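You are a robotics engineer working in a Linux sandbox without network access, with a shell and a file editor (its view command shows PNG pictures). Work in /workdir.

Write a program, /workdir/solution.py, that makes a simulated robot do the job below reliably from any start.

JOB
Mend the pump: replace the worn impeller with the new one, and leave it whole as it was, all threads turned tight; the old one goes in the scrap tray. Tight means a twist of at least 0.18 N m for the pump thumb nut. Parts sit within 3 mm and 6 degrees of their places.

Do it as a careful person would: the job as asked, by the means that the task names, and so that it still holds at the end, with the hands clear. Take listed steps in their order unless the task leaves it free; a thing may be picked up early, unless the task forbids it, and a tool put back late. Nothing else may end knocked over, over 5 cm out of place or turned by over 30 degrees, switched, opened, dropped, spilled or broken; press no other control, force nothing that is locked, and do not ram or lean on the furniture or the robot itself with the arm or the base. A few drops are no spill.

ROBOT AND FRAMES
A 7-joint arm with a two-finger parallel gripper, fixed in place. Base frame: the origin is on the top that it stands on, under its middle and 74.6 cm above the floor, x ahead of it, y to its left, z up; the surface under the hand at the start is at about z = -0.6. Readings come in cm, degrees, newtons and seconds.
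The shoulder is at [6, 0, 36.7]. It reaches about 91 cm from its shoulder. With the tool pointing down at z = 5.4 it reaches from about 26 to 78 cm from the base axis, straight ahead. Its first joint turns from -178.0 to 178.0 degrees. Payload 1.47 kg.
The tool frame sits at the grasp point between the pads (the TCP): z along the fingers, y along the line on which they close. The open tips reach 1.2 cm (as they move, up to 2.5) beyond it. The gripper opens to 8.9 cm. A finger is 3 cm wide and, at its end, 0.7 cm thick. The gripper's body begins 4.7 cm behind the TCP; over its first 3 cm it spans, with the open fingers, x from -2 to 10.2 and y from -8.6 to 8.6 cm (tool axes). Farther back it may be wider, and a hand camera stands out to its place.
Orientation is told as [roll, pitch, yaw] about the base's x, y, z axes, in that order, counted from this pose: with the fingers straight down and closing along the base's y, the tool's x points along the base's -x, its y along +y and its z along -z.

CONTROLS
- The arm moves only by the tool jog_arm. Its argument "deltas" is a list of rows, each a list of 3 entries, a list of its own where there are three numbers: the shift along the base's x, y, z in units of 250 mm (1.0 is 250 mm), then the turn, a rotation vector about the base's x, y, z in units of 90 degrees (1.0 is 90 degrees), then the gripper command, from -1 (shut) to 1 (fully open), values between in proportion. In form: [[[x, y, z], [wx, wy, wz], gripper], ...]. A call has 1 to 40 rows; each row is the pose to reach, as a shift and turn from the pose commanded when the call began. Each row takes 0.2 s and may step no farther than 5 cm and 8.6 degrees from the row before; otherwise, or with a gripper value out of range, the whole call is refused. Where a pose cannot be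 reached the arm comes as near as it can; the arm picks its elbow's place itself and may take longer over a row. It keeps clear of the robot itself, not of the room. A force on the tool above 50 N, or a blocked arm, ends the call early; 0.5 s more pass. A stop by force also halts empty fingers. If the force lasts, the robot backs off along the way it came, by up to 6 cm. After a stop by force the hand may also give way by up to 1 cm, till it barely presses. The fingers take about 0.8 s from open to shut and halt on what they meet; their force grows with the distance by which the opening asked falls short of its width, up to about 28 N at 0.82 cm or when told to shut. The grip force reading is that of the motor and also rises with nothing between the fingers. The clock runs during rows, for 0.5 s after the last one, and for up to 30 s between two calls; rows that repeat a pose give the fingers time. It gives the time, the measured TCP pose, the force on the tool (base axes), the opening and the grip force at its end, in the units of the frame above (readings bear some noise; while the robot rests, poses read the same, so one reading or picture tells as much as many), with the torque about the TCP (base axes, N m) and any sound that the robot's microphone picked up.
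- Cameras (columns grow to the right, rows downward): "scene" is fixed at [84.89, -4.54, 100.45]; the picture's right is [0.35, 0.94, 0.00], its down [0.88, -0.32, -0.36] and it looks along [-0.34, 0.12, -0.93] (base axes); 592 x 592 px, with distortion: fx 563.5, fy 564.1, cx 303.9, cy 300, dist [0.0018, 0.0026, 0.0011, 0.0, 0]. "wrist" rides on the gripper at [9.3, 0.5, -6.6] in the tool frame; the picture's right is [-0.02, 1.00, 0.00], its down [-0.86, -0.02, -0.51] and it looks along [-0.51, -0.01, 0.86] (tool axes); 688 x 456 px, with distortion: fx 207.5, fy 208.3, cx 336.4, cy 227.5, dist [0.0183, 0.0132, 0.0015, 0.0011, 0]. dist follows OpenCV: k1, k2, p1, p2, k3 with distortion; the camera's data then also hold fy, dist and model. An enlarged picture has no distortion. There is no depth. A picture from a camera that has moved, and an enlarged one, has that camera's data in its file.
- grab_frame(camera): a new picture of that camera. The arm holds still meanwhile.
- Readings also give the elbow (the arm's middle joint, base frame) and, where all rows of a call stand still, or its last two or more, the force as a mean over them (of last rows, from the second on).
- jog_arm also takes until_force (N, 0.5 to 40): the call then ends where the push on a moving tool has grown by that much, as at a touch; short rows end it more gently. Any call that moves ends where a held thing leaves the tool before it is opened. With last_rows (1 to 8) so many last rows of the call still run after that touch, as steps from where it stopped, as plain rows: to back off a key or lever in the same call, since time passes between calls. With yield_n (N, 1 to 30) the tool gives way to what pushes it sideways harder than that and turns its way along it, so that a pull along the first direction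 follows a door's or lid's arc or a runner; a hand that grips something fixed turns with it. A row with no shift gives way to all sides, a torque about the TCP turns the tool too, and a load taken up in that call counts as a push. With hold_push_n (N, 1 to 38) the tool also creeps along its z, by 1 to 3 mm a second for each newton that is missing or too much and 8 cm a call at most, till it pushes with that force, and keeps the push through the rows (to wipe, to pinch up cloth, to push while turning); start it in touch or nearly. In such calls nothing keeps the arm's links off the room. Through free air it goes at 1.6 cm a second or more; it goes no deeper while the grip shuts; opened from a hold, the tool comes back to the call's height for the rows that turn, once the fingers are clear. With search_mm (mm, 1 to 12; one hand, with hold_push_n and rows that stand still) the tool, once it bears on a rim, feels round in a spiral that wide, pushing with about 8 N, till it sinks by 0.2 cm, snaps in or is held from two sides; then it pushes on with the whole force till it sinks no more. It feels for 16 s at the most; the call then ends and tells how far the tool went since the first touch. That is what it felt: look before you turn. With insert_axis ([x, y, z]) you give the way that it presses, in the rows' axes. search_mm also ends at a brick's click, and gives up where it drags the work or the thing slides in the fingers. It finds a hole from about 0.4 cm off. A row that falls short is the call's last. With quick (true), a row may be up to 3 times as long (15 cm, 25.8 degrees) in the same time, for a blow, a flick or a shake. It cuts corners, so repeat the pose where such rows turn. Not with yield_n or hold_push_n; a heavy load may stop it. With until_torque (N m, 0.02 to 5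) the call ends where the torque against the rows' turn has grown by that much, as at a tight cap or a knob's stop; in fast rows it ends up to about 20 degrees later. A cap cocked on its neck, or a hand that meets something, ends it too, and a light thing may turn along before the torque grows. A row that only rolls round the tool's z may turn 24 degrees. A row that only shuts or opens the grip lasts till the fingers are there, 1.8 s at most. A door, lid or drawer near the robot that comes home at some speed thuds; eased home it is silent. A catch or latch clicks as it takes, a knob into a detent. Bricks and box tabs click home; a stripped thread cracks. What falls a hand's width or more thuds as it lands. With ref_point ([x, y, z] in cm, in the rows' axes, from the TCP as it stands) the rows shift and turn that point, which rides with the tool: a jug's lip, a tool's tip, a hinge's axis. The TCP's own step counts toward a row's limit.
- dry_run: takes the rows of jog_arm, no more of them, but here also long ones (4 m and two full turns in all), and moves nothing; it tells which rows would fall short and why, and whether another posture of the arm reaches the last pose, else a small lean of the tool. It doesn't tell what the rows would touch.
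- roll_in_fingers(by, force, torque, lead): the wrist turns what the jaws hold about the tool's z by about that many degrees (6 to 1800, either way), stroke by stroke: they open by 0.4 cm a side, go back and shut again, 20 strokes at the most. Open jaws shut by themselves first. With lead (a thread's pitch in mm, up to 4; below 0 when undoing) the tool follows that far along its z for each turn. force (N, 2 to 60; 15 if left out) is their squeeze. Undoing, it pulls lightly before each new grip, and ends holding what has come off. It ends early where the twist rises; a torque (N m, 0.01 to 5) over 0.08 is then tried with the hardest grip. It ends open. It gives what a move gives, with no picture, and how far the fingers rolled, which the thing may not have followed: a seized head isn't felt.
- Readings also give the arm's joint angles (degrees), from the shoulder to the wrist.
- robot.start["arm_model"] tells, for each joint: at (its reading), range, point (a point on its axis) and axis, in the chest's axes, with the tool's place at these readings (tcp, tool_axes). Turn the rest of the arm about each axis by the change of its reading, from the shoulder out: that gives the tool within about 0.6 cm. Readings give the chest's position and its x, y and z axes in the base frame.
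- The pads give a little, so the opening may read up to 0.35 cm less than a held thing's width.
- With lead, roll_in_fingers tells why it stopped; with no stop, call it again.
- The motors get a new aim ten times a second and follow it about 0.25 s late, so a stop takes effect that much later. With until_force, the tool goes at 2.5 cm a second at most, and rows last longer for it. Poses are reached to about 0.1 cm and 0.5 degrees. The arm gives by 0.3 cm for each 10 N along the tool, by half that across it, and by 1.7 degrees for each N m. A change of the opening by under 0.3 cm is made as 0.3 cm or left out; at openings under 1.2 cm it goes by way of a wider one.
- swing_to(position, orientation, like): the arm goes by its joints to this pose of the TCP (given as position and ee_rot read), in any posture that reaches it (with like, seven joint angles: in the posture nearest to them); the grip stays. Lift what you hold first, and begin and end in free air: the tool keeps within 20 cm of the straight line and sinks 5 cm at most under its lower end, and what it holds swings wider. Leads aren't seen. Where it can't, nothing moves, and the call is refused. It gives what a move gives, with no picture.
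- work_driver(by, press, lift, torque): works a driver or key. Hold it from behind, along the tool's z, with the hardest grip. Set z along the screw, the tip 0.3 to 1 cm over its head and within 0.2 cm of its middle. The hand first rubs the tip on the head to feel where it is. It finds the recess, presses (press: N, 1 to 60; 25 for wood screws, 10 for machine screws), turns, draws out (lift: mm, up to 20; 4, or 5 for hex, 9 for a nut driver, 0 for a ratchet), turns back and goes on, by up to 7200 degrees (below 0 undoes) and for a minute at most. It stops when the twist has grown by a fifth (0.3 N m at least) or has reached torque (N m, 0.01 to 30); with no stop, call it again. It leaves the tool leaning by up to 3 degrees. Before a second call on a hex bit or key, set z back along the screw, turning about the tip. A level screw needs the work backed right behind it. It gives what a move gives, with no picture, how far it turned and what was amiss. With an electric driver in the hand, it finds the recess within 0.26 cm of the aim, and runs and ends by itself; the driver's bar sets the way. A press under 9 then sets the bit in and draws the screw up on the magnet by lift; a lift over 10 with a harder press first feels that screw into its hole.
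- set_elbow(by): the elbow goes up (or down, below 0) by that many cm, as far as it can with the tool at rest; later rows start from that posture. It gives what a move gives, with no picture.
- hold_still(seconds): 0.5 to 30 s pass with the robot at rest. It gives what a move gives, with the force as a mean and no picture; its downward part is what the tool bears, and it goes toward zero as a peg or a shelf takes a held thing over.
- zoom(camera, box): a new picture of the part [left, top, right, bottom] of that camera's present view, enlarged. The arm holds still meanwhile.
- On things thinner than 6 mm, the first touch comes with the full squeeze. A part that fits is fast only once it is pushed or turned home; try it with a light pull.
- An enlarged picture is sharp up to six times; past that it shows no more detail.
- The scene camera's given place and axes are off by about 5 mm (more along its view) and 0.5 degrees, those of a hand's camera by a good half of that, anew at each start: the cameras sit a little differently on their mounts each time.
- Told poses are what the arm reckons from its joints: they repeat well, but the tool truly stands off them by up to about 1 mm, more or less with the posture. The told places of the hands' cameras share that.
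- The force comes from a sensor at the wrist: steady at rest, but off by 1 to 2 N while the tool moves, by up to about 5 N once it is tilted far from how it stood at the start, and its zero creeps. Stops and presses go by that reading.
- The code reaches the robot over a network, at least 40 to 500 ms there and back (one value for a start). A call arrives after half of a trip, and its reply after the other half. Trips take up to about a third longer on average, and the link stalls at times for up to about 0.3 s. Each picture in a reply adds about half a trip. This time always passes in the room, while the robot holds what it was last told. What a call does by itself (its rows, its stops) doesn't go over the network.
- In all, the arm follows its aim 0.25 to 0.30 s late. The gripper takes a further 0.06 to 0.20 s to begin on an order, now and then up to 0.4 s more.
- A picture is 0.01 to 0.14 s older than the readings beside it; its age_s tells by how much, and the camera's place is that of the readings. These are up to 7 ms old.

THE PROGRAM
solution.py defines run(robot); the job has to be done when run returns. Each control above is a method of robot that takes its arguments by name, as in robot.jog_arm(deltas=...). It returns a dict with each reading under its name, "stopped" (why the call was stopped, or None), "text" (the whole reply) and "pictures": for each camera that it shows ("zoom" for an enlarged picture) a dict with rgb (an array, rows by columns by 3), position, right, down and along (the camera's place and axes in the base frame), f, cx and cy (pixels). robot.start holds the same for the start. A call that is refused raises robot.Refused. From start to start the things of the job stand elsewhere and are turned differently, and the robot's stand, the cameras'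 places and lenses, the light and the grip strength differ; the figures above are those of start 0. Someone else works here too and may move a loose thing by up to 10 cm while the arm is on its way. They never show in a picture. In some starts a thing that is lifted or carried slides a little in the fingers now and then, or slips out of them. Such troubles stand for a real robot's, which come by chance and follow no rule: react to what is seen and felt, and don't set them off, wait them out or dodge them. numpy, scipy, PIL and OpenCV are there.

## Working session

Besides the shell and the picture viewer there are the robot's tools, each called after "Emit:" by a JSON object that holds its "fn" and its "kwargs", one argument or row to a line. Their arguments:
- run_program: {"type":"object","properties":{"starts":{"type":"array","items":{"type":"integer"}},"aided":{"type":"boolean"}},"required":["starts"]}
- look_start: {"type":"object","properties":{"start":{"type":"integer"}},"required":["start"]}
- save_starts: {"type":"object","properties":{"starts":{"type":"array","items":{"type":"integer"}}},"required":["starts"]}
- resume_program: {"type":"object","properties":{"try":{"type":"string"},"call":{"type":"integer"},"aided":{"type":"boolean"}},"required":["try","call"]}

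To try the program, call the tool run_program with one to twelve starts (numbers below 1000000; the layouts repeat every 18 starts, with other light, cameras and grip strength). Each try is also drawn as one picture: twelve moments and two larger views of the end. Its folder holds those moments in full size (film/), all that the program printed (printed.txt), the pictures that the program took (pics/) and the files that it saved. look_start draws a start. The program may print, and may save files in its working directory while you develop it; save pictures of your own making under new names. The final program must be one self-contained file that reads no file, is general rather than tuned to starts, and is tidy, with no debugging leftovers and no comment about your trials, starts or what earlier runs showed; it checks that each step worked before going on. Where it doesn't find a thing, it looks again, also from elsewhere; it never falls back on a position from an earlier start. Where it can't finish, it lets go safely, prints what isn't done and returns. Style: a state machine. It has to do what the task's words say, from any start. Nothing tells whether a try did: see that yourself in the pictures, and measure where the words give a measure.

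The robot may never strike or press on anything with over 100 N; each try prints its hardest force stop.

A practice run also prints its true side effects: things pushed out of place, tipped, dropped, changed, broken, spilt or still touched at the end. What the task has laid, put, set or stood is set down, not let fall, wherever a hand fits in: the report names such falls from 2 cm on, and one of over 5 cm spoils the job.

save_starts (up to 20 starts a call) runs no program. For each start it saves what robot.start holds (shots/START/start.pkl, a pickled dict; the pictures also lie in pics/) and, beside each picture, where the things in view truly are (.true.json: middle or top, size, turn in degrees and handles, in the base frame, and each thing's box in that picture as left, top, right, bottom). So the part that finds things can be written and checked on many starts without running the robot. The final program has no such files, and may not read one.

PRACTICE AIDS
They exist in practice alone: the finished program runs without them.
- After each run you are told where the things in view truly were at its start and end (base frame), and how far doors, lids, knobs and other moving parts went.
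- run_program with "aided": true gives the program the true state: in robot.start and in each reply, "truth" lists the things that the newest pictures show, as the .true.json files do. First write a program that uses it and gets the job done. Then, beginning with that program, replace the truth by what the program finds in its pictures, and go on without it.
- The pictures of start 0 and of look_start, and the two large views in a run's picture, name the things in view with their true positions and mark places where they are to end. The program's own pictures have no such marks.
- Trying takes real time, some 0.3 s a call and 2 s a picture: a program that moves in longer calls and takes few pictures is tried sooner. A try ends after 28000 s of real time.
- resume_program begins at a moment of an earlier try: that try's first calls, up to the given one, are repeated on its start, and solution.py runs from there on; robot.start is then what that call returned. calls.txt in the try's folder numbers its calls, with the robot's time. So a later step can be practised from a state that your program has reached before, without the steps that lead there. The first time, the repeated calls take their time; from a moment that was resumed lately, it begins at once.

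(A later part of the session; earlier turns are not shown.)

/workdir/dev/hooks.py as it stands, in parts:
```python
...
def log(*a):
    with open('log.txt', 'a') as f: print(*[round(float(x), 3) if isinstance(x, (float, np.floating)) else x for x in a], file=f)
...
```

```bash
cd /workdir && grep -v '^   \.' runs/010_start7/log.txt | cut -c1-200 | sed 's/  */ /g'
```

```text
STATE survey None call 0 t 0.0
survey [(array([52.53, 12.64, 0.06]), np.float32(0.8331694)), (array([76.36, 20.39, 0. ]), np.float32(0.7626317)), (array([24.85, 14.55, 0.76]), np.float32(0.8317715))]
STATE measure None call 3 t 4.7
 FIT 11 pump score 0.87 [52.36 12.88 -0.36] yaw 167.6 tilt 0.0 d(tool) [0.26 0.13 0.42] dyaw -0.2 TRUE [52.5, 13.7, 4.7] -12.0 0 [-0.4, 9.9]
calibrated [52.36 12.88 -0.41] 167.608 0.992 [-0.05 -0.05 0.03 -0.13 0.09 -0.01] [-0. -0. -0.04]
STATE choose None call 15 t 30.2
STATE grip_fitted thumb nut call 15 t 30.2
 FIT 17 pump score 0.86 [52.38 12.85 -0.41] yaw 167.6 tilt 0.0 d(tool) [ 0. 0.04 -0. ] dyaw -0.0 TRUE [52.5, 13.7, 4.7] -12.0 0 [-0.4, 9.9]
 FIT 19 pump near score 0.80 [52.41 12.89 -0.41] yaw 167.7 tilt 0.0 d(tool) [-0.05 -0.01 -0. ] dyaw 0.1 TRUE [52.5, 13.7, 4.7] -12.0 0 [-0.4, 9.9]
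 FIT 20 thumb nut seated score 0.95 [45.84 14.3 9.23] yaw 167.7 tilt 0.0 d(tool) [ 0.04 0.04 -0.05] dyaw 0.0 TRUE [45.8, 14.3, 10.1] -5.0 0 [9.3, 11.0]
 FIT 25 thumb nut held score 0.96 [45.84 14.26 9.23] yaw 167.7 tilt 0.2 d(tool) [ 0.07 -0.05 -0.05] dyaw 0.0 TRUE [45.8, 14.3, 10.1] -5.0 0 [9.3, 11.0]
STATE unscrew thumb nut call 25 t 44.9
STATE park thumb nut call 67 t 117.8
 FIT 69 thumb nut held score 0.97 [45.89 14.37 17. ] yaw 77.8 tilt 0.3 d(tool) [ 0.01 0.02 -0. ] dyaw 0.0 TRUE [45.9, 14.4, 17.9] 85.0 0 [17.1, 18.8]
set down at [36.42 7.88 -0.15] expected z -0.405
STATE choose thumb nut call 75 t 131.3
STATE grip_fitted thumb nut call 75 t 131.3
 FIT 77 pump score 0.88 [52.38 12.88 -0.41] yaw 167.2 tilt 0.0 d(tool) [-0.03 -0.01 0. ] dyaw -0.5 TRUE [52.5, 13.7, 4.7] -12.0 0 [-0.4, 9.9]
 FIT 79 pump near score 0.84 [52.44 12.93 -0.41] yaw 167.4 tilt 0.0 d(tool) [-0.07 -0.03 -0. ] dyaw 0.2 TRUE [52.5, 13.7, 4.7] -12.0 0 [-0.4, 9.9]
 FIT 80 thumb nut seated score 0.96 [58.92 11.46 9.22] yaw 167.4 tilt 0.0 d(tool) [ 0.03 0.02 -0.04] dyaw 0.0 TRUE [58.9, 11.5, 10.1] 27.0 0 [9.3, 11.0]
 FIT 85 thumb nut held score 1.00 [58.9 11.45 9.24] yaw 167.4 tilt 0.2 d(tool) [ 0.05 0. -0.06] dyaw -0.0 TRUE [58.9, 11.5, 10.1] 27.0 0 [9.3, 11.0]
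STATE unscrew thumb nut call 85 t 146.6
STATE park thumb nut call 132 t 228.0
 FIT 134 thumb nut held score 1.00 [58.91 11.5 17.03] yaw 77.1 tilt 0.4 d(tool) [-0.02 0.05 -0.01] dyaw -0.0 TRUE [58.9, 11.5, 18.0] 131.0 0 [17.1, 18.8]
set down at [67.42 4.95 -0.49] expected z -0.405
STATE choose thumb nut call 140 t 244.3
STATE grip_fitted cover call 140 t 244.3
 FIT 142 pump score 0.89 [52.41 12.88 -0.41] yaw 167.4 tilt 0.0 d(tool) [-0.04 0.04 0. ] dyaw -0.0 TRUE [52.5, 13.7, 4.7] -12.0 0 [-0.4, 9.9]
 FIT 144 pump near score 0.79 [52.44 12.91 -0.41] yaw 167.3 tilt 0.0 d(tool) [ 0.03 -0.03 -0. ] dyaw -0.1 TRUE [52.5, 13.7, 4.7] -12.0 0 [-0.4, 9.9]
 FIT 145 cover seated score 0.81 [52.44 12.9 8.68] yaw 167.4 tilt 0.0 d(tool) [-0. 0. 0.] dyaw 0.1 TRUE [52.4, 13.0, 11.7] -12.0 0 [8.7, 14.7]
 FIT 152 cover held score 0.86 [52.39 12.92 8.63] yaw 167.4 tilt 0.2 d(tool) [-0.05 -0.01 0.05] dyaw 0.1 TRUE [52.4, 13.0, 11.7] -12.0 0 [8.7, 14.7]
STATE pull_off cover call 152 t 258.9
STATE choose cover call 153 t 260.8
STATE park cover call 153 t 260.8
 FIT 155 cover held score 0.87 [52.4 12.94 16.78] yaw 167.3 tilt 0.1 d(tool) [-0.01 -0.03 0.02] dyaw 0.0 TRUE [52.4, 13.0, 19.8] -12.0 0 [16.8, 22.8]
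set down at [40.45 31.8 -0.42] expected z -0.405
STATE choose cover call 161 t 274.6
STATE grip_fitted strainer call 161 t 274.6
 FIT 163 pump score 0.85 [52.37 12.89 -0.41] yaw 167.3 tilt 0.0 d(tool) [-0.07 0. 0. ] dyaw 0.0 TRUE [52.5, 13.7, 4.7] -12.0 0 [-0.4, 9.9]
 FIT 165 pump near score 0.71 [52.36 12.87 -0.41] yaw 167.4 tilt 0.0 d(tool) [-0.02 0.01 -0. ] dyaw 0.1 TRUE [52.5, 13.7, 4.7] -12.0 0 [-0.4, 9.9]
 FIT 166 strainer seated score 0.89 [52.32 12.85 8.07] yaw 167.4 tilt 0.0 d(tool) [-0.05 0.01 0.13] dyaw 0.0 TRUE [52.3, 13.0, 9.7] -12.0 0 [8.2, 11.3]
 FIT 170 strainer held score 0.85 [52.44 12.86 8.15] yaw 167.5 tilt 1.7 d(tool) [0.08 0.03 0.05] dyaw 0.0 TRUE [52.4, 12.9, 9.7] -12.0 0 [8.2, 11.3]
STATE pull_off strainer call 170 t 284.6
STATE choose strainer call 171 t 286.9
STATE park strainer call 171 t 286.9
 FIT 173 strainer held score 0.91 [52.27 12.86 16.51] yaw 167.4 tilt 1.0 d(tool) [-0.01 -0.01 0.1 ] dyaw -0.0 TRUE [52.3, 12.9, 18.1] -12.0 0 [16.6, 19.7]
set down at [59.39 30.86 -0.42] expected z -0.405
STATE choose strainer call 179 t 299.4
STATE grip_fitted shaft cap call 179 t 299.4
 FIT 181 pump score 0.86 [52.38 12.87 -0.41] yaw 167.4 tilt 0.0 d(tool) [ 0.01 0.01 -0. ] dyaw -0.1 TRUE [52.5, 13.7, 4.7] -12.0 0 [-0.4, 9.9]
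 FIT 183 pump near score 0.89 [52.35 12.91 -0.41] yaw 167.4 tilt 0.0 d(tool) [-0.01 -0.05 0. ] dyaw 0.0 TRUE [52.5, 13.7, 4.7] -12.0 0 [-0.4, 9.9]
 FIT 184 shaft cap seated score 0.96 [52.35 12.91 8.93] yaw 167.4 tilt 0.0 d(tool) [-0. -0. -0.01] dyaw 0.0 TRUE [52.3, 13.0, 9.8] -12.0 0 [8.9, 10.6]
 FIT 189 shaft cap held score 0.96 [52.33 12.91 8.85] yaw 167.4 tilt 2.6 d(tool) [-0.02 -0.01 0.08] dyaw -0.0 TRUE [52.3, 13.0, 9.8] -12.0 0 [8.9, 10.6]
STATE pull_off shaft cap call 189 t 310.6
STATE choose shaft cap call 192 t 314.2
STATE park shaft cap call 192 t 314.2
 FIT 194 shaft cap held score 0.92 [52.36 12.95 17.27] yaw 167.5 tilt 0.6 d(tool) [-0.02 -0.02 0.05] dyaw -0.0 TRUE [52.4, 13.0, 18.2] -12.0 0 [17.3, 19.0]
set down at [61.34 -1.1 -0.41] expected z -0.405
STATE choose shaft cap call 200 t 326.9
STATE grip_fitted worn impeller call 200 t 326.9
 FIT 202 pump score 0.88 [52.33 12.87 -0.41] yaw 167.3 tilt 0.0 d(tool) [-0.03 0.03 -0. ] dyaw -0.1 TRUE [52.5, 13.7, 4.7] -12.0 0 [-0.4, 9.9]
 FIT 204 pump near score 0.81 [52.33 12.9 -0.41] yaw 167.4 tilt 0.0 d(tool) [ 0. -0.02 -0. ] dyaw 0.1 TRUE [52.5, 13.7, 4.7] -12.0 0 [-0.4, 9.9]
 FIT 205 worn impeller seated score 0.80 [52.3 12.88 6.73] yaw 167.4 tilt 0.0 d(tool) [-0.03 0.01 0.08] dyaw 0.0 TRUE [52.3, 13.0, 7.8] -12.0 0 [6.8, 8.9]
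 FIT 209 worn impeller held score 0.69 [52.31 12.9 6.72] yaw 167.4 tilt 0.1 d(tool) [-0.01 -0.02 0.08] dyaw -0.0 TRUE [52.3, 13.0, 7.8] -12.0 0 [6.8, 8.9]
STATE pull_off worn impeller call 209 t 336.7
STATE choose worn impeller call 214 t 344.2
STATE scrap worn impeller call 214 t 344.2
 FIT 216 tray score 0.66 [76.55 20.72 -0.41] yaw -2.7 tilt 0.0 d(tool) [0.36 0.01 0. ] dyaw 0.1 TRUE [76.4, 20.9, 1.1] -3.0 0 [-0.4, 2.6]
 FIT 217 worn impeller held score 0.87 [70.83 13.42 16.4 ] yaw 166.5 tilt 0.6 d(tool) [-0.04 -0.04 0.11] dyaw 0.0 TRUE [70.8, 13.5, 17.5] -13.0 0 [16.5, 18.6]
set down at [75.29 20.34 0.14] expected z -0.005
STATE choose worn impeller call 224 t 360.3
STATE fetch new impeller call 224 t 360.3
 FIT 226 new impeller far score 0.90 [24.67 14.77 0.29] yaw -3.2 tilt 0.3 d(tool) [-0.03 0. 0.07] dyaw -3.2 TRUE [24.7, 14.8, 1.4] 117.0 0 [0.3, 2.4]
 FIT 228 new impeller near score 0.93 [24.58 14.79 0.28] yaw -3.2 tilt 0.1 d(tool) [-0.03 -0.09 0.01] dyaw -0.0 TRUE [24.7, 14.8, 1.4] 117.0 0 [0.3, 2.4]
 FIT 228 new impeller both score 0.00 [24.58 14.79 0.27] yaw -3.2 tilt 0.2 d(tool) [-0.03 -0.08 0.02] dyaw -0.0 TRUE [24.7, 14.8, 1.4] 117.0 0 [0.3, 2.4]
 FIT 236 new impeller held score 0.85 [24.57 14.8 0.3 ] yaw -3.1 tilt 0.1 d(tool) [ 0. 0. -0.03] dyaw 0.1 TRUE [24.6, 14.8, 1.4] 117.0 0 [0.3, 2.4]
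STATE offer new impeller call 236 t 377.8
 FIT 238 pump score 0.89 [52.2 12.97 -0.41] yaw 167.4 tilt 0.0 d(tool) [-0.1 -0.11 0. ] dyaw -0.0 TRUE [52.4, 13.7, 4.7] -12.0 0 [-0.4, 9.9]
 FIT 240 pump near score 0.75 [52.24 12.93 -0.41] yaw 167.5 tilt 0.0 d(tool) [ 0.01 -0.06 0. ] dyaw 0.2 TRUE [52.4, 13.7, 4.7] -12.0 0 [-0.4, 9.9]
 FIT 241 new impeller held score 0.82 [52.23 12.97 11.38] yaw 166.4 tilt 0.5 d(tool) [-0.03 -0.02 -0.05] dyaw -1.1 TRUE [52.2, 13.0, 12.5] -68.0 0 [11.4, 13.6]
offer gap -0.176
STATE press_home new impeller call 254 t 406.1
press gap -0.069
STATE choose new impeller call 268 t 424.8
STATE fetch shaft cap call 268 t 424.8
 FIT 270 shaft cap far score 0.91 [61.36 -1.07 -0.13] yaw 135.6 tilt 0.9 d(tool) [ 0.02 -0.03 -0.27] dyaw -0.0 TRUE [61.3, -1.0, 0.4] -44.0 0 [-0.4, 1.2]
 FIT 272 shaft cap near score 0.95 [61.34 -1.03 -0.39] yaw 135.6 tilt 1.8 d(tool) [-0.03 -0.03 0.26] dyaw -0.0 TRUE [61.3, -1.0, 0.4] -44.0 0 [-0.4, 1.2]
 FIT 272 shaft cap both score 0.00 [61.34 -1.04 -0.44] yaw 135.6 tilt 1.3 d(tool) [-0.03 -0.03 0.31] dyaw -0.0 TRUE [61.3, -1.0, 0.4] -44.0 0 [-0.4, 1.2]
 FIT 276 shaft cap held score 1.00 [61.35 -1.07 -0.47] yaw 135.6 tilt 2.4 d(tool) [ 0.01 -0.02 0.04] dyaw -0.0 TRUE [61.3, -1.1, 0.4] -44.0 0 [-0.4, 1.2]
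STATE offer shaft cap call 276 t 437.2
 FIT 278 pump score 0.83 [52.21 12.85 -0.41] yaw 167.4 tilt 0.0 d(tool) [-0.05 0.06 -0. ] dyaw -0.2 TRUE [52.3, 13.7, 4.7] -12.0 0 [-0.4, 9.9]
 FIT 280 pump near score 0.74 [52.14 12.92 -0.41] yaw 167.3 tilt 0.0 d(tool) [-0.05 -0.08 -0. ] dyaw -0.0 TRUE [52.3, 13.7, 4.7] -12.0 0 [-0.4, 9.9]
 FIT 281 shaft cap held score 0.96 [52.15 12.88 11.36] yaw 167.3 tilt 2.7 d(tool) [-0.03 -0.04 0.04] dyaw -0.0 TRUE [52.2, 12.9, 12.3] -12.0 0 [11.4, 13.1]
offer gap -0.111
STATE press_home shaft cap call 295 t 460.5
press gap 0.077
STATE choose shaft cap call 306 t 475.4
STATE fetch strainer call 306 t 475.4
 FIT 308 strainer far score 0.99 [59.36 30.99 -0.5 ] yaw -179.6 tilt 0.6 d(tool) [ 0.04 -0.13 0.1 ] dyaw 0.0 TRUE [59.3, 31.0, 1.1] 1.0 0 [-0.4, 2.6]
 FIT 310 strainer near score 0.10 [59.15 31.61 -0.59] yaw -179.6 tilt 1.8 d(tool) [ 0.14 -0.63 0.09] dyaw -0.0 TRUE [63.7, 33.7, 1.1] 1.0 0 [-0.4, 2.6]
TROUBLE the strainer has moved
STATE regroup strainer call 310 t 480.3
STATE choose strainer call 312 t 483.2
STATE fetch strainer call 312 t 483.2
 FIT 314 strainer far score 0.11 [57.45 29.81 -0.88] yaw -179.8 tilt 7.6 d(tool) [-2.25 0.07 0.37] dyaw -0.3 TRUE [63.7, 33.7, 1.1] 1.0 0 [-0.4, 2.6]
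 FIT 314 strainer far score 0.10 [57.82 31.34 -1.06] yaw -179.6 tilt 3.2 d(tool) [-1.16 -1.07 0.56] dyaw -0.0 TRUE [63.7, 33.7, 1.1] 1.0 0 [-0.4, 2.6]
 FIT 314 strainer far score 0.98 [63.75 33.69 -0.43] yaw -179.6 tilt 0.2 d(tool) [ 5.15 -0.13 -0.06] dyaw -0.0 TRUE [63.7, 33.7, 1.1] 1.0 0 [-0.4, 2.6]
 FIT 316 strainer near score 0.90 [63.8 33.74 -0.42] yaw -179.6 tilt 0.1 d(tool) [ 0.07 -0.01 -0.01] dyaw 0.0 TRUE [63.7, 33.7, 1.1] 1.0 0 [-0.4, 2.6]
 FIT 316 strainer both score 0.00 [63.75 33.71 -0.48] yaw -179.6 tilt 0.4 d(tool) [ 0.01 -0.01 0.05] dyaw -0.0 TRUE [63.7, 33.7, 1.1] 1.0 0 [-0.4, 2.6]
 FIT 320 strainer held score 0.74 [63.82 33.71 -0.47] yaw -179.6 tilt 0.1 d(tool) [ 0.06 -0. -0.01] dyaw 0.0 TRUE [63.8, 33.7, 1.1] 1.0 0 [-0.4, 2.6]
STATE offer strainer call 320 t 492.6
 FIT 322 pump score 0.83 [52.15 12.91 -0.41] yaw 167.2 tilt 0.0 d(tool) [0.01 0.01 0. ] dyaw -0.1 TRUE [52.3, 13.7, 4.7] -12.0 0 [-0.4, 9.9]
 FIT 324 pump near score 0.86 [52.16 12.91 -0.41] yaw 167.3 tilt 0.0 d(tool) [0.01 0.01 0. ] dyaw 0.1 TRUE [52.3, 13.7, 4.7] -12.0 0 [-0.4, 9.9]
 FIT 325 strainer held score 0.91 [52.11 12.9 12.01] yaw 167.2 tilt 1.0 d(tool) [-0.03 0.02 0.05] dyaw -0.0 TRUE [52.1, 12.9, 13.7] -12.0 0 [12.1, 15.2]
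offer gap -0.076
STATE press_home strainer call 331 t 509.4
press gap -0.026
STATE choose strainer call 343 t 524.5
STATE fetch cover call 343 t 524.5
 FIT 345 cover far score 0.96 [40.4 31.92 -0.39] yaw -134.9 tilt 0.1 d(tool) [ 0.04 -0.12 -0.01] dyaw 0.1 TRUE [40.4, 32.0, 2.6] 45.0 0 [-0.4, 5.6]
 FIT 347 cover near score 0.88 [40.36 31.96 -0.42] yaw -134.9 tilt 0.1 d(tool) [-0. -0.06 0.03] dyaw 0.0 TRUE [40.4, 32.0, 2.6] 45.0 0 [-0.4, 5.6]
 FIT 347 cover both score 0.00 [40.37 31.95 -0.42] yaw -134.8 tilt 0.1 d(tool) [-0.01 -0.04 0.03] dyaw 0.0 TRUE [40.4, 32.0, 2.6] 45.0 0 [-0.4, 5.6]
 FIT 351 cover held score 0.92 [40.35 31.89 -0.45] yaw -134.9 tilt 0.1 d(tool) [-0.05 -0.01 0.03] dyaw -0.1 TRUE [40.4, 31.9, 2.6] 45.0 0 [-0.4, 5.6]
STATE offer cover call 351 t 535.9
 FIT 353 pump score 0.85 [52.13 12.88 -0.41] yaw 167.1 tilt 0.0 d(tool) [-0.04 0.02 0. ] dyaw -0.2 TRUE [52.3, 13.7, 4.7] -12.0 0 [-0.4, 9.9]
 FIT 355 pump near score 0.95 [52.15 12.91 -0.41] yaw 167.4 tilt 0.0 d(tool) [ 0.02 -0.03 0. ] dyaw 0.2 TRUE [52.3, 13.7, 4.7] -12.0 0 [-0.4, 9.9]
 FIT 356 cover held score 0.88 [52.19 12.99 11.45] yaw 167.2 tilt 0.4 d(tool) [-0.05 -0. 0.01] dyaw 0.0 TRUE [52.2, 13.0, 14.5] -13.0 0 [11.4, 17.5]
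offer gap -0.007
STATE press_home cover call 362 t 552.5
press gap 0.01
STATE choose cover call 370 t 563.8
STATE fetch thumb nut call 370 t 563.8
 FIT 372 thumb nut far score 0.98 [67.24 5.03 -0.43] yaw -75.3 tilt 7.3 d(tool) [-0.17 -0.09 0.02] dyaw -0.2 TRUE [67.4, 5.0, 0.4] -22.0 0 [-0.4, 1.3]
 FIT 374 thumb nut near score 0.98 [67.49 5.02 -0.38] yaw -75.2 tilt 0.5 d(tool) [ 0.25 0. -0.04] dyaw 0.2 TRUE [67.4, 5.0, 0.4] -22.0 0 [-0.4, 1.3]
 FIT 374 thumb nut both score 0.00 [67.45 5.03 -0.42] yaw -75.2 tilt 0.3 d(tool) [ 0.21 0. -0.01] dyaw 0.2 TRUE [67.4, 5.0, 0.4] -22.0 0 [-0.4, 1.3]
 FIT 379 thumb nut held score 0.98 [67.46 5.03 -0.45] yaw -75.2 tilt 0.4 d(tool) [ 0.01 -0. 0.03] dyaw -0.0 TRUE [67.5, 5.0, 0.4] -22.0 0 [-0.4, 1.3]
STATE offer thumb nut call 379 t 574.0
 FIT 381 pump score 0.90 [52.21 12.86 -0.41] yaw 167.6 tilt 0.0 d(tool) [0.05 0.06 0. ] dyaw 0.2 TRUE [52.3, 13.7, 4.7] -12.0 0 [-0.4, 9.9]
 FIT 383 pump near score 0.76 [52.22 12.92 -0.41] yaw 167.5 tilt 0.0 d(tool) [0.02 0.06 0. ] dyaw -0.1 TRUE [52.3, 13.7, 4.7] -12.0 0 [-0.4, 9.9]
 FIT 384 thumb nut held score 0.99 [58.74 11.44 11.34] yaw 77.4 tilt 0.2 d(tool) [-0.01 -0.01 0.03] dyaw 0.0 TRUE [58.7, 11.4, 12.3] 130.0 0 [11.4, 13.1]
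offer gap 0.491
STATE start_thread thumb nut call 392 t 592.8
STATE tighten thumb nut call 397 t 602.0
STATE choose thumb nut call 434 t 686.0
STATE fetch thumb nut call 434 t 686.0
 FIT 436 thumb nut far score 0.95 [36.52 7.94 -0.52] yaw 0.3 tilt 1.8 d(tool) [ 0.11 -0.03 0.12] dyaw -0.0 TRUE [36.4, 8.0, 0.4] 8.0 0 [-0.4, 1.3]
 FIT 438 thumb nut near score 0.94 [36.43 7.98 -0.45] yaw 0.3 tilt 0.6 d(tool) [-0.1 0.01 -0.08] dyaw 0.0 TRUE [36.4, 8.0, 0.4] 8.0 0 [-0.4, 1.3]
 FIT 438 thumb nut both score 0.00 [36.52 7.93 -0.34] yaw 0.3 tilt 1.1 d(tool) [-0. 0.01 -0.18] dyaw 0.0 TRUE [36.4, 8.0, 0.4] 8.0 0 [-0.4, 1.3]
 FIT 442 thumb nut held score 1.00 [36.42 7.97 -0.44] yaw 0.3 tilt 0.4 d(tool) [-0.11 -0.02 0.1 ] dyaw -0.0 TRUE [36.4, 8.0, 0.4] 7.0 0 [-0.4, 1.3]
STATE offer thumb nut call 442 t 697.5
 FIT 444 pump score 0.84 [52.28 12.85 -0.41] yaw 167.2 tilt 0.0 d(tool) [ 0.04 0.09 -0. ] dyaw -0.3 TRUE [52.4, 13.7, 4.7] -13.0 0 [-0.4, 9.9]
 FIT 446 pump near score 0.80 [52.2 12.91 -0.41] yaw 167.3 tilt 0.0 d(tool) [ 0.1 0.02 -0. ] dyaw 0.1 TRUE [52.4, 13.7, 4.7] -13.0 0 [-0.4, 9.9]
 FIT 447 thumb nut held score 0.99 [45.88 14.21 11.19] yaw -178.1 tilt 0.4 d(tool) [-0.13 -0.04 0.14] dyaw -0.0 TRUE [45.9, 14.2, 12.1] -171.0 0 [11.2, 13.0]
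offer gap 0.608
STATE start_thread thumb nut call 452 t 713.8
STATE tighten thumb nut call 456 t 721.8
STATE choose thumb nut call 493 t 809.2
STATE inspect thumb nut call 493 t 809.2
 FIT 495 pump score 0.86 [52.25 12.88 -0.41] yaw 167.4 tilt 0.0 d(tool) [ 0.04 0.04 -0. ] dyaw 0.1 TRUE [52.4, 13.7, 4.7] -12.0 0 [-0.4, 9.9]
```

```bash
cd /workdir && cat > dev/calls.sh <<'E'
#!/bin/bash
# calls.sh run from to
awk -v a=$2 -v b=$3 '{ if ($1==".") n=$2; if (n>=a && n<=b) print }' /workdir/runs/$1/log.txt | sed 's/  */ /g; s/FORCE.*/FORCE/; s/, /,/g' | cut -c1-${4:-190}
E
chmod +x dev/calls.sh; dev/calls.sh 010_start7 26 38; echo; dev/calls.sh 010_start7 60 75; echo; dev/calls.sh 010_start7 190 192; dev/calls.sh 010_start7 210 214;echo; dev/calls.sh 010_start7 242 268; echo; dev/calls.sh 010_start7 282 306
```

```text
 . 26 48.0 spin<unscrew [45.83,14.24,12.28] [0.0,0.1,-27.3] F [-2.5,-2.1,-0.3] T -0.02 w 2.47
 . 27 49.1 strain<unscrew [45.82,14.33,12.28] [0.1,0.1,-27.5] F [-1.5,-1.2,-3.3] T 0.0 w 2.47
 . 28 49.9 unscrew<run [45.84,14.35,12.27] [0.1,0.1,-27.5] F [-0.9,-0.5,-1.6] T 0.03 w 2.47
 . 29 51.1 open<unscrew [45.85,14.35,12.37] [0.1,0.1,-27.5] F [-0.1,0.2,-0.1] T 0.0 w 3.41
 . 30 54.1 spin<unscrew [45.93,14.3,12.4] [0.2,0.0,62.1] F [0.2,0.1,0.3] T 0.0 w 3.41
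 . 31 55.5 open<grip [45.83,14.39,12.37] [0.4,0.0,62.8] F [-2.2,1.3,0.8] T 0.0 w 2.47
 . 32 58.5 spin<unscrew [45.82,14.37,12.41] [0.0,0.3,-27.1] F [-4.5,1.9,2.3] T -0.03 w 2.47
 . 33 59.7 strain<unscrew [45.81,14.36,12.41] [0.0,0.2,-27.1] F [-1.5,2.8,-3.9] T 0.0 w 2.47
 . 34 60.5 unscrew<run [45.81,14.36,12.41] [0.0,0.2,-27.0] F [-3.9,2.3,1.6] T -0.01 w 2.47
 . 35 62.1 open<unscrew [45.81,14.36,12.4] [0.0,0.2,-26.9] F [0.0,0.2,-0.1] T 0.0 w 3.41
 . 36 65.1 spin<unscrew [45.9,14.3,12.47] [0.1,0.1,62.5] F [-0.1,0.2,-0.1] T 0.0 w 3.41
 . 37 66.5 open<grip [45.83,14.36,12.42] [0.3,0.1,62.6] F [-2.1,1.3,0.7] T 0.01 w 2.47
 . 38 69.5 spin<unscrew [45.82,14.35,12.46] [-0.1,0.3,-27.5] F [-2.4,0.1,0.4] T -0.01 w 2.47

 . 60 107.5 spin<unscrew [45.85,14.33,12.72] [-0.1,0.2,62.5] F [-0.1,0.4,0.3] T 0.0 w 3.41
 . 61 108.9 open<grip [45.8,14.34,12.69] [0.0,0.2,62.6] F [-2.1,1.7,0.6] T -0.01 w 2.47
 . 62 111.9 spin<unscrew [45.83,14.35,12.69] [0.1,0.3,-27.5] F [-2.9,-0.1,0.4] T 0.01 w 2.47
 . 63 113.1 strain<unscrew [45.83,14.37,12.83] [-0.1,0.3,-27.5] F [-3.1,0.1,0.6] T 0.0 w 2.47
 . 64 114.3 strain<unscrew [45.9,14.35,12.97] [0.0,0.2,-27.5] F [-0.1,0.7,-0.3] T 0.0 w 2.47
 . 65 115.5 strain<unscrew [45.9,14.37,13.06] [0.0,0.2,-27.5] F [0.0,0.5,-0.3] T 0.0 w 2.47
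 . 66 116.7 strain<unscrew [45.87,14.36,13.15] [0.0,0.2,-27.5] F [0.0,0.5,-0.3] T -0.01 w 2.47
 . 67 117.8 strain<unscrew [45.87,14.35,13.32] [0.0,0.2,-27.5] F [-0.1,0.4,-0.3] T -0.01 w 2.47
STATE park thumb nut call 67 t 117.8
 . 68 119.0 move<rise [45.88,14.36,20.06] [0.0,0.2,-27.5] F [-0.2,0.5,-0.3] T 0.0 w 2.47
 FIT 69 thumb nut held score 0.97 [45.89 14.37 17. ] yaw 77.8 tilt 0.3 d(tool) [ 0.01 0.02 -0. ] dyaw 0.0 TRUE [45.9,14.4,17.9] 85.0 0 [17.1,18.8]
 . 70 123.3 move<travel [36.45,7.89,9.19] [0.2,0.0,-105.0] F [-0.1,0.4,0.1] T 0.0 w 2.47
 . 71 126.3 feel<set_down [36.38,7.92,3.44] [0.1,0.0,-105.0] F [-0.1,0.4,-0.3] T -0.02 w 2.47
 . 72 128.2 feel<set_down [36.42,7.91,2.91] [0.2,0.0,-105.0] F [0.0,0.1,0.4] T -0.01 w 2.47 stopped in row 6: FORCE
 . 73 129.3 strain<feel [36.4,7.95,2.91] [0.1,0.0,-105.0] F [-1.5,1.4,4.6] T -0.02 w 2.47
 . 74 130.1 ease<set_down [36.42,7.91,2.91] [0.2,0.0,-105.0] F [-0.4,0.1,1.3] T 0.0 w 2.47
set down at [36.42 7.88 -0.15] expected z -0.405
 . 75 131.3 open<set_down [36.41,7.91,2.9] [0.1,0.0,-105.0] F [-0.3,0.4,0.4] T -0.01 w 3.6
STATE choose thumb nut call 75 t 131.3
STATE grip_fitted thumb nut call 75 t 131.3

 . 190 311.7 feel<pull_off [52.33,12.91,11.7] [0.1,0.0,-162.7] F [-0.2,0.0,-0.1] T 0.0 w 1.87 stopped in row 2: FORCE
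 . 191 312.9 strain<feel [52.32,12.91,12.1] [0.1,-0.1,-162.7] F [-1.9,0.2,0.3] T -0.02 w 1.87 heard: pop
 . 192 314.2 feel<pull_off [52.36,12.93,13.12] [0.0,0.1,-162.7] F [-0.6,0.8,-0.2] T -0.01 w 1.87
STATE choose shaft cap call 192 t 314.2
STATE park shaft cap call 192 t 314.2
 . 210 337.9 feel<pull_off [52.34,12.89,10.42] [0.1,-0.2,-162.7] F [-0.7,1.0,0.0] T 0.0 w 1.63 stopped in row 2: FORCE
 . 211 339.1 strain<feel [52.3,12.88,10.45] [0.2,-0.2,-162.7] F [2.1,0.8,-8.8] T -0.02 w 1.63
 . 212 340.3 strain<feel [52.24,12.9,10.59] [0.1,-0.3,-162.7] F [-1.4,0.2,-10.2] T 0.0 w 1.63
 . 213 341.4 strain<feel [52.33,12.87,10.81] [0.1,-0.2,-162.7] F [-1.8,1.0,-10.1] T 0.0 w 1.63
 . 214 344.2 feel<pull_off [52.35,12.91,14.0] [0.1,-0.2,-162.7] F [-0.4,0.5,-0.2] T 0.0 w 1.63
STATE choose worn impeller call 214 t 344.2
STATE scrap worn impeller call 214 t 344.2

 . 242 388.6 move<settle [52.21,12.97,14.0] [-0.2,-0.2,47.4] F [-0.5,0.4,-0.1] T 0.01 w 1.63
 . 243 389.6 move<settle [52.26,12.93,14.05] [0.2,0.1,47.4] F [-0.7,0.5,-0.2] T 0.01 w 1.63
 . 244 392.0 feel<offer [52.25,12.94,13.13] [0.2,0.1,47.3] F [-0.2,0.3,0.2] T -0.01 w 1.63 stopped in row 9: FORCE
 . 245 393.2 strain<feel [52.25,12.95,13.12] [0.2,0.2,47.4] F [-4.5,-1.4,9.5] T -0.02 w 1.63
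 . 246 394.3 strain<feel [52.3,13.01,13.0] [0.1,0.1,47.4] F [-5.4,-0.9,15.0] T -0.01 w 1.61
 . 247 395.5 strain<feel [52.33,12.96,12.88] [0.1,0.2,47.4] F [-6.0,-1.5,16.4] T 0.0 w 1.61
 . 248 396.7 strain<feel [52.33,12.96,12.62] [0.1,0.2,47.4] F [-6.6,-1.5,16.8] T 0.01 w 1.61
 . 249 400.1 feel<offer [52.3,12.94,10.54] [0.1,0.1,47.4] F [-7.3,-1.8,15.8] T 0.0 w 1.61
 . 250 401.3 strain<feel [52.31,12.91,10.36] [0.0,0.0,47.4] F [-6.3,-1.4,16.1] T -0.01 w 1.61
 . 251 402.5 strain<feel [52.31,12.92,10.25] [0.0,0.0,47.4] F [-7.8,-1.7,19.3] T -0.01 w 1.61
 . 252 403.7 strain<feel [52.32,12.93,10.25] [0.0,0.1,47.4] F [-9.3,-2.3,22.2] T -0.05 w 1.61
offer gap -0.176
 . 253 404.9 ease<offer [52.32,12.93,10.25] [0.0,0.0,47.4] F [2.1,1.7,-1.1] T -0.03 w 1.61
 . 254 406.1 open<offer [52.23,12.9,10.23] [0.0,0.0,47.4] F [-0.4,0.9,-0.3] T 0.0 w 2.52
STATE press_home new impeller call 254 t 406.1
 . 255 407.4 move<travel [52.22,12.89,12.58] [0.0,0.0,47.4] F [-0.5,0.8,-0.1] T 0.0 w 2.52
 . 256 408.8 open<press_home [52.22,12.89,12.57] [0.0,0.0,47.4] F [-0.6,0.8,-0.1] T 0.0 w 1.13
 . 257 409.8 move<settle [52.21,12.89,12.57] [0.0,0.0,47.4] F [-0.5,0.7,0.0] T 0.0 w 1.13
 . 258 410.8 move<settle [52.21,12.89,12.57] [0.0,0.0,47.4] F [-0.6,0.8,-0.1] T 0.0 w 1.13
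 . 259 411.8 move<settle [52.27,13.01,12.54] [0.0,0.0,47.4] F [-0.6,0.9,-0.1] T 0.0 w 1.13
 . 260 412.8 move<settle [52.3,12.94,12.67] [0.0,0.0,47.4] F [-0.7,0.6,-0.3] T 0.0 w 1.13
 . 261 413.8 move<settle [52.22,12.89,12.55] [0.0,0.0,47.4] F [-0.5,0.7,-0.2] T 0.0 w 1.13
 . 262 416.7 feel<press_home [52.22,12.89,11.37] [0.0,0.0,47.4] F [-0.6,0.4,0.4] T 0.0 w 1.13 stopped in row 12: FORCE
 . 263 417.9 strain<feel [52.23,12.88,11.36] [0.0,0.1,47.4] F [-4.5,-0.9,9.0] T -0.01 w 1.15
 . 264 419.1 strain<feel [52.25,12.87,11.34] [0.0,0.1,47.4] F [-8.8,-2.4,18.5] T -0.02 w 1.2
 . 265 421.1 strain<feel [52.36,12.88,11.3] [0.4,0.2,47.5] F [-10.5,-2.8,25.8] T 0.06 w 1.27
 . 266 422.2 strain<feel [52.31,12.93,11.33] [0.2,0.3,47.5] F [-15.3,-3.7,34.1] T -0.04 w 0.79
 . 267 423.4 strain<feel [52.31,12.93,11.32] [0.2,0.3,47.5] F [-16.4,-4.1,36.4] T -0.03 w 0.79
press gap -0.069
 . 268 424.8 ease<press_home [52.31,12.96,11.35] [0.4,0.0,47.5] F [1.7,1.9,-0.2] T 0.01 w 0.77
STATE choose new impeller call 268 t 424.8
STATE fetch shaft cap call 268 t 424.8

 . 282 444.0 move<settle [52.23,12.91,13.16] [-0.3,0.1,-162.6] F [-0.4,0.7,0.0] T 0.01 w 1.87
 . 283 445.0 move<settle [52.22,12.9,13.16] [0.2,0.1,-162.6] F [-0.3,0.8,0.0] T 0.01 w 1.87
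 . 284 446.0 move<settle [52.22,12.91,13.15] [0.2,0.1,-162.6] F [-0.4,0.7,0.1] T 0.01 w 1.87
 . 285 447.0 move<settle [52.09,12.97,13.24] [-0.3,0.0,-162.6] F [-0.2,0.8,0.0] T 0.0 w 1.87
 . 286 448.0 move<settle [52.23,12.9,13.16] [-0.3,0.0,-162.6] F [-0.3,0.6,-0.2] T 0.0 w 1.87
 . 287 450.8 feel<offer [52.22,12.9,11.84] [0.2,0.0,-162.6] F [-0.8,0.7,0.3] T 0.0 w 1.87 stopped in row 11: FORCE
 . 288 452.0 strain<feel [52.22,12.92,11.83] [0.3,-0.1,-162.6] F [-4.9,-0.8,9.6] T 0.0 w 1.87
 . 289 453.2 strain<feel [52.23,12.94,11.81] [0.4,-0.1,-162.6] F [-8.9,-2.8,19.2] T 0.0 w 1.87
 . 290 454.4 strain<feel [52.23,12.94,11.79] [0.4,0.0,-162.6] F [-8.2,-2.6,20.4] T -0.01 w 1.87
 . 291 455.6 strain<feel [52.22,12.93,11.66] [0.4,0.1,-162.7] F [-8.7,-3.3,20.6] T -0.03 w 1.87 heard: snap
 . 292 456.8 strain<feel [52.22,12.93,11.65] [0.4,0.1,-162.7] F [-8.4,-3.2,20.3] T -0.03 w 1.87
 . 293 458.0 strain<feel [52.24,12.94,11.61] [0.4,0.1,-162.7] F [-8.6,-3.3,22.2] T -0.03 w 1.87
offer gap -0.111
 . 294 459.1 ease<offer [52.23,12.93,11.61] [0.2,0.3,-162.7] F [1.7,1.1,-1.0] T -0.03 w 1.87
 . 295 460.5 open<offer [52.14,12.9,11.61] [0.2,-0.2,-162.7] F [-0.7,0.4,-0.1] T 0.0 w 2.76
STATE press_home shaft cap call 295 t 460.5
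 . 296 461.9 move<travel [52.12,12.91,14.06] [0.2,-0.2,-162.7] F [-0.7,0.6,-0.4] T -0.01 w 2.76
 . 297 463.3 open<press_home [52.12,12.91,14.05] [0.2,-0.2,-162.7] F [-0.7,0.6,-0.4] T 0.0 w 0.0
 . 298 464.3 move<settle [52.12,12.91,14.05] [0.2,-0.2,-162.7] F [-0.6,0.6,-0.4] T -0.01 w 0.0
 . 299 466.8 feel<press_home [52.13,12.98,13.0] [0.2,-0.2,-162.7] F [-0.6,0.5,0.2] T 0.0 w 0.0 stopped in row 10: FORCE
 . 300 468.0 strain<feel [52.13,12.99,12.99] [0.2,-0.3,-162.6] F [-4.7,-1.0,9.7] T 0.01 w 0.0
 . 301 469.2 strain<feel [52.15,13.0,12.98] [0.3,-0.4,-162.6] F [-8.8,-2.6,19.4] T 0.02 w 0.0
 . 302 470.4 strain<feel [52.16,13.0,12.97] [0.3,-0.5,-162.5] F [-13.3,-3.1,29.1] T 0.0 w 0.0
 . 303 471.6 strain<feel [52.15,13.0,12.96] [0.4,-0.3,-162.5] F [-13.7,-3.4,33.2] T 0.0 w 0.0
 . 304 472.8 strain<feel [52.15,13.01,12.96] [0.4,-0.3,-162.5] F [-14.8,-3.7,35.3] T 0.01 w 0.0
 . 305 474.0 strain<feel [52.16,13.01,12.96] [0.4,-0.4,-162.5] F [-15.7,-4.1,37.9] T 0.01 w 0.0
press gap 0.077
 . 306 475.4 ease<press_home [52.14,12.98,12.99] [0.1,-0.2,-162.6] F [-2.2,1.4,2.7] T 0.0 w 0.0
STATE choose shaft cap call 306 t 475.4
STATE fetch strainer call 306 t 475.4
```

```bash
cd /workdir && dev/calls.sh 010_start7 385 402; echo; dev/calls.sh 010_start7 417 434; echo; dev/calls.sh 010_start7 484 493;  echo START3; tail -42 runs/010_start3/log.txt | sed 's/  */ /g; s/FORCE.*/FORCE/; s/, /,/g' | cut -c1-190
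```

```text
 . 385 584.2 move<settle [58.72,11.52,13.46] [0.2,0.1,-27.8] F [-0.3,0.1,-0.4] T 0.0 w 2.47
 . 386 585.2 move<settle [58.71,11.52,13.42] [0.2,0.1,-27.7] F [-0.7,0.4,-0.6] T 0.0 w 2.47
 . 387 586.4 move<settle [58.75,11.44,13.43] [-0.2,-0.2,-27.2] F [-0.7,0.1,-0.5] T 0.0 w 2.47
 . 388 587.4 move<settle [58.69,11.53,13.47] [-0.2,-0.2,-27.7] F [-0.7,0.1,-0.3] T 0.0 w 2.47
 . 389 588.4 move<settle [58.72,11.44,13.45] [0.2,0.2,-27.8] F [-0.7,0.1,-0.4] T 0.0 w 2.47
 . 390 590.4 feel<offer [58.77,11.42,12.74] [0.2,0.1,-27.7] F [-1.0,0.1,0.2] T 0.02 w 2.47 stopped in row 7: FORCE
 . 391 591.6 strain<feel [58.77,11.42,12.74] [0.2,0.1,-27.7] F [-1.8,-0.3,2.5] T 0.02 w 2.47
 . 392 592.8 strain<feel [58.77,11.42,12.74] [0.1,0.1,-27.7] F [-2.7,-0.7,4.6] T 0.02 w 2.47
offer gap 0.491
STATE start_thread thumb nut call 392 t 592.8
 . 393 598.0 spin<start_thread [58.74,11.45,12.65] [-0.2,0.0,62.6] F [-2.5,-0.2,4.2] T 0.02 w 2.47
 . 394 598.9 ease<start_thread [58.74,11.45,12.66] [-0.2,-0.1,62.6] F [-0.3,0.4,0.2] T 0.03 w 2.47
 . 395 600.1 strain<start_thread [58.74,11.45,12.66] [-0.2,-0.1,62.6] F [0.4,0.7,-2.6] T 0.02 w 2.47
 . 396 601.3 strain<start_thread [58.74,11.45,12.66] [-0.2,-0.1,62.6] F [1.0,0.8,-5.5] T 0.02 w 2.47
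 . 397 602.0 start_thread<run [58.74,11.45,12.66] [-0.2,-0.1,62.6] F [-1.6,0.1,-0.9] T 0.03 w 2.47
STATE tighten thumb nut call 397 t 602.0
 . 398 603.4 open<tighten [58.74,11.45,12.65] [-0.2,-0.1,62.3] F [-0.5,0.2,0.1] T 0.0 w 3.41
 . 399 606.4 spin<tighten [58.81,11.44,12.68] [0.1,0.2,-32.4] F [-0.6,0.3,0.0] T 0.0 w 3.41
 . 400 607.8 open<grip [58.77,11.39,12.66] [0.0,0.3,-32.5] F [-2.1,-1.2,0.3] T 0.01 w 2.47
 . 401 611.2 spin<tighten [58.77,11.45,12.62] [-0.2,0.1,57.3] F [-0.7,0.4,0.1] T 0.01 w 2.47
 . 402 612.4 open<tighten [58.78,11.44,12.62] [-0.2,0.0,57.3] F [-0.7,0.4,0.0] T 0.0 w 3.41

 . 417 653.3 spin<tighten [58.8,11.48,12.31] [-0.2,0.0,57.4] F [-0.3,0.5,0.1] T 0.0 w 2.47
 . 418 654.5 open<tighten [58.8,11.49,12.3] [-0.2,0.0,57.4] F [-0.5,0.2,0.1] T 0.0 w 3.41
 . 419 657.4 spin<tighten [58.81,11.41,12.32] [0.0,0.1,-32.3] F [-0.5,0.1,0.2] T 0.0 w 3.41
 . 420 658.8 open<grip [58.79,11.4,12.31] [0.0,0.1,-32.9] F [-0.9,0.0,-0.1] T 0.01 w 2.47
 . 421 667.2 spin<tighten [58.79,11.47,12.24] [-0.2,0.0,57.3] F [-0.3,0.2,0.0] T 0.0 w 2.47
 . 422 668.4 open<tighten [58.79,11.46,12.23] [-0.2,0.0,57.3] F [-0.6,0.4,0.0] T 0.01 w 3.41
 . 423 671.4 spin<tighten [58.81,11.42,12.32] [-0.2,0.2,-32.4] F [-0.8,0.2,0.2] T 0.0 w 3.41
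 . 424 672.8 open<grip [58.75,11.45,12.25] [-0.3,0.3,-32.5] F [-0.9,-0.5,0.1] T 0.01 w 2.47
 . 425 678.3 spin<tighten [58.77,11.41,12.22] [-0.3,0.3,-160.4] F [0.2,0.6,0.0] T 0.01 w 2.47 stopped in row 19: the torque grew by the amount asked; the commanded pose is now the measured o
 . 426 679.1 spin<tighten [58.77,11.41,12.22] [-0.3,0.3,-162.2] F [-0.2,0.2,0.0] T 0.0 w 2.47
 . 427 679.9 spin<tighten [58.77,11.41,12.22] [-0.2,0.3,-164.2] F [0.1,1.0,0.1] T 0.12 w 2.47
 . 428 680.7 spin<tighten [58.77,11.41,12.22] [-0.2,0.3,-166.1] F [-0.8,0.5,0.7] T 0.22 w 2.47
 . 429 681.5 spin<tighten [58.77,11.41,12.22] [-0.2,0.3,-167.8] F [0.2,0.0,0.1] T 0.14 w 2.47
 . 430 682.3 spin<tighten [58.77,11.41,12.22] [-0.2,0.4,-169.7] F [-0.8,0.1,0.7] T 0.3 w 2.47
 . 431 683.1 spin<tighten [58.77,11.41,12.22] [-0.2,0.4,-171.6] F [-1.1,0.0,0.0] T 0.19 w 2.47
 . 432 683.9 spin<tighten [58.77,11.41,12.21] [-0.2,0.4,-173.6] F [-1.3,0.2,0.1] T 0.23 w 2.47
 . 433 684.7 spin<tighten [58.77,11.41,12.21] [-0.2,0.4,-175.5] F [-0.6,-0.1,0.2] T 0.32 w 2.47
 . 434 686.0 open<tighten [58.74,11.39,12.23] [-0.5,0.3,-176.4] F [-0.6,0.5,0.0] T 0.0 w 3.41
STATE choose thumb nut call 434 t 686.0
STATE fetch thumb nut call 434 t 686.0

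 . 484 801.7 spin<tighten [45.53,14.32,12.45] [-0.3,-0.2,-161.0] F [0.0,-0.2,0.2] T -0.05 w 2.47 stopped in row 21: the torque grew by the amount asked; the commanded pose is now the measure
 . 485 802.5 spin<tighten [45.53,14.33,12.45] [-0.2,-0.2,-162.8] F [-0.4,0.0,0.1] T 0.12 w 2.47
 . 486 803.3 spin<tighten [45.53,14.33,12.45] [-0.2,-0.2,-164.8] F [-0.7,0.6,0.2] T 0.17 w 2.47
 . 487 804.1 spin<tighten [45.53,14.33,12.45] [-0.2,-0.2,-166.7] F [-1.0,0.6,0.4] T 0.03 w 2.47
 . 488 804.9 spin<tighten [45.53,14.34,12.45] [-0.2,-0.2,-168.6] F [-0.6,0.1,0.0] T 0.05 w 2.47
 . 489 805.6 spin<tighten [45.53,14.35,12.45] [-0.2,-0.2,-170.6] F [-0.3,-0.5,0.4] T 0.14 w 2.47
 . 490 806.4 spin<tighten [45.53,14.35,12.45] [-0.2,-0.2,-172.5] F [-1.1,-0.4,1.1] T 0.23 w 2.47
 . 491 807.2 spin<tighten [45.53,14.35,12.45] [-0.2,-0.2,-174.5] F [-1.3,0.2,1.1] T 0.29 w 2.47
 . 492 808.0 spin<tighten [45.53,14.36,12.45] [-0.2,-0.1,-176.4] F [-1.4,0.1,1.2] T 0.33 w 2.47
 . 493 809.2 open<tighten [45.53,14.36,12.45] [-0.2,-0.1,-177.0] F [-0.6,0.1,0.3] T -0.01 w 3.41
STATE choose thumb nut call 493 t 809.2
STATE inspect thumb nut call 493 t 809.2
START3
 . 258 429.1 move<settle [53.99,6.6,6.55] [0.0,0.0,-178.8] F [0.4,-0.5,0.0] T 0.01 w 3.12
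 . 259 431.3 feel<take [53.93,6.56,2.85] [0.0,0.0,-178.8] F [0.0,-0.5,0.1] T 0.01 w 3.12
 . 260 432.8 open<grip [53.93,6.57,2.86] [0.0,0.0,-178.8] F [0.1,-0.5,0.1] T 0.01 w 1.64
 FIT 261 new impeller held score 0.83 [53.9 6.58 -0.74] yaw 0.9 tilt 0.3 d(tool) [-0.04 -0.01 0.03] dyaw -0.0 TRUE [53.9,6.5,0.3] -119.0 0 [-0.8,1.3]
STATE offer new impeller call 261 t 432.8
 . 262 436.1 move<travel [50.79,23.38,19.73] [-0.1,-0.1,-146.3] F [0.0,-0.7,-0.3] T 0.0 w 1.64
 FIT 263 pump score 0.85 [51.93 30.57 -0.79] yaw 130.6 tilt 0.0 d(tool) [-0.06 -0.01 0. ] dyaw 0.1 TRUE [51.3,30.1,4.3] 131.0 0 [-0.8,9.3]
 . 264 440.6 move<travel [51.94,30.47,14.36] [0.0,-0.1,-49.2] F [-0.3,-0.6,-0.1] T 0.01 w 1.64
 FIT 265 pump near score 0.87 [51.93 30.57 -0.79] yaw 130.7 tilt 0.0 d(tool) [-0.01 0. 0. ] dyaw 0.1 TRUE [51.3,30.1,4.3] 131.0 0 [-0.8,9.3]
 FIT 266 new impeller held score 0.83 [51.92 30.46 10.75] yaw 130.8 tilt 0.4 d(tool) [-0. -0.03 0.04] dyaw 0.3 TRUE [51.9,30.4,11.7] 11.0 0 [10.7,12.8]
 . 267 442.1 move<settle [51.96,30.51,13.4] [0.0,-0.1,-49.2] F [0.1,-0.3,-0.1] T 0.01 w 1.64
 . 268 443.2 move<settle [51.9,30.64,13.4] [0.0,-0.1,-49.2] F [0.0,-0.7,0.1] T 0.0 w 1.64
 . 269 444.3 move<settle [51.96,30.51,13.39] [0.0,-0.1,-49.2] F [0.3,-0.5,0.3] T 0.0 w 1.64
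 . 270 445.3 move<settle [51.89,30.55,13.4] [-0.2,0.3,-48.7] F [0.2,-0.5,0.1] T 0.0 w 1.64
 . 271 446.4 move<settle [51.96,30.58,13.44] [0.0,-0.1,-48.7] F [0.2,-0.5,-0.1] T 0.0 w 1.64
 . 272 448.5 feel<offer [51.94,30.59,12.67] [0.0,-0.1,-48.7] F [-0.1,-0.5,0.6] T -0.01 w 1.64 stopped in row 8: FORCE
 . 273 449.8 strain<feel [51.94,30.59,12.67] [-0.1,0.0,-48.7] F [-3.3,-2.4,8.5] T 0.0 w 1.64
 . 274 451.0 strain<feel [52.07,30.58,12.62] [-0.1,0.0,-48.8] F [-5.2,-3.8,14.2] T -0.02 w 1.6
 . 275 452.3 strain<feel [52.1,30.57,12.58] [-0.2,0.0,-48.8] F [-7.3,-5.6,19.0] T 0.0 w 1.6
 . 276 453.5 strain<feel [52.11,30.54,12.48] [-0.2,0.0,-48.8] F [-7.9,-5.8,20.0] T 0.02 w 1.6
 . 277 454.8 strain<feel [52.1,30.52,12.39] [-0.2,0.0,-48.7] F [-8.0,-5.9,20.2] T 0.02 w 1.6
 . 278 456.0 strain<feel [52.11,30.54,12.31] [-0.2,0.0,-48.7] F [-8.1,-5.9,20.2] T 0.02 w 1.6
 . 279 458.0 feel<offer [52.03,30.55,11.71] [0.0,-0.2,-48.7] F [-0.2,-0.4,-0.7] T 0.01 w 1.55 stopped in row 7: FORCE
 . 280 459.3 strain<feel [52.02,30.54,11.71] [0.0,-0.2,-48.7] F [-1.5,-2.7,5.5] T 0.02 w 1.55
 . 281 460.6 strain<feel [52.03,30.55,11.71] [0.0,-0.1,-48.7] F [-5.4,-4.3,13.8] T 0.01 w 1.55
 . 282 461.8 strain<feel [52.04,30.55,11.7] [-0.1,-0.1,-48.7] F [-8.6,-6.0,19.9] T 0.02 w 1.55
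 . 283 463.1 strain<feel [52.04,30.55,11.69] [-0.1,-0.1,-48.7] F [-9.4,-6.5,21.6] T 0.03 w 1.55
 . 284 464.3 strain<feel [52.04,30.56,11.66] [-0.1,-0.1,-48.7] F [-10.3,-7.1,23.5] T 0.03 w 1.55
offer gap 1.779
 . 285 465.8 ease<offer [52.03,30.55,11.65] [0.0,-0.2,-48.7] F [2.5,-0.9,-0.3] T 0.0 w 1.55
TROUBLE the new impeller does not go in
STATE regroup new impeller call 285 t 465.8
 . 286 468.0 move<rise [51.98,30.64,19.79] [0.0,0.0,-49.2] F [0.0,-0.4,-12.3] T 0.01 w 1.55
STATE choose new impeller call 286 t 468.0
STATE park new impeller call 286 t 468.0
 FIT 287 new impeller held score 0.73 [51.87 30.7 16.29] yaw 130.1 tilt 5.2 d(tool) [ 0.1 -0.04 -0.07] dyaw -0.4 TRUE [51.9,30.6,17.2] 17.0 5 [15.9,18.6]
 . 288 472.1 move<travel [34.19,49.9,11.04] [0.0,0.8,-119.8] F [-6.1,-8.6,19.4] T 0.01 w 1.55
TROUBLE the arm did not get to [33.9 49.6 9.3]
STATE regroup new impeller call 288 t 472.1
 . 289 473.6 move<rise [33.89,49.59,17.95] [0.1,-0.1,-119.8] F [-0.1,-0.2,-11.8] T 0.01 w 1.55
TROUBLE the arm did not get to [34.2 49.9 19.7]
STATE give_up new impeller call 289 t 473.6
```

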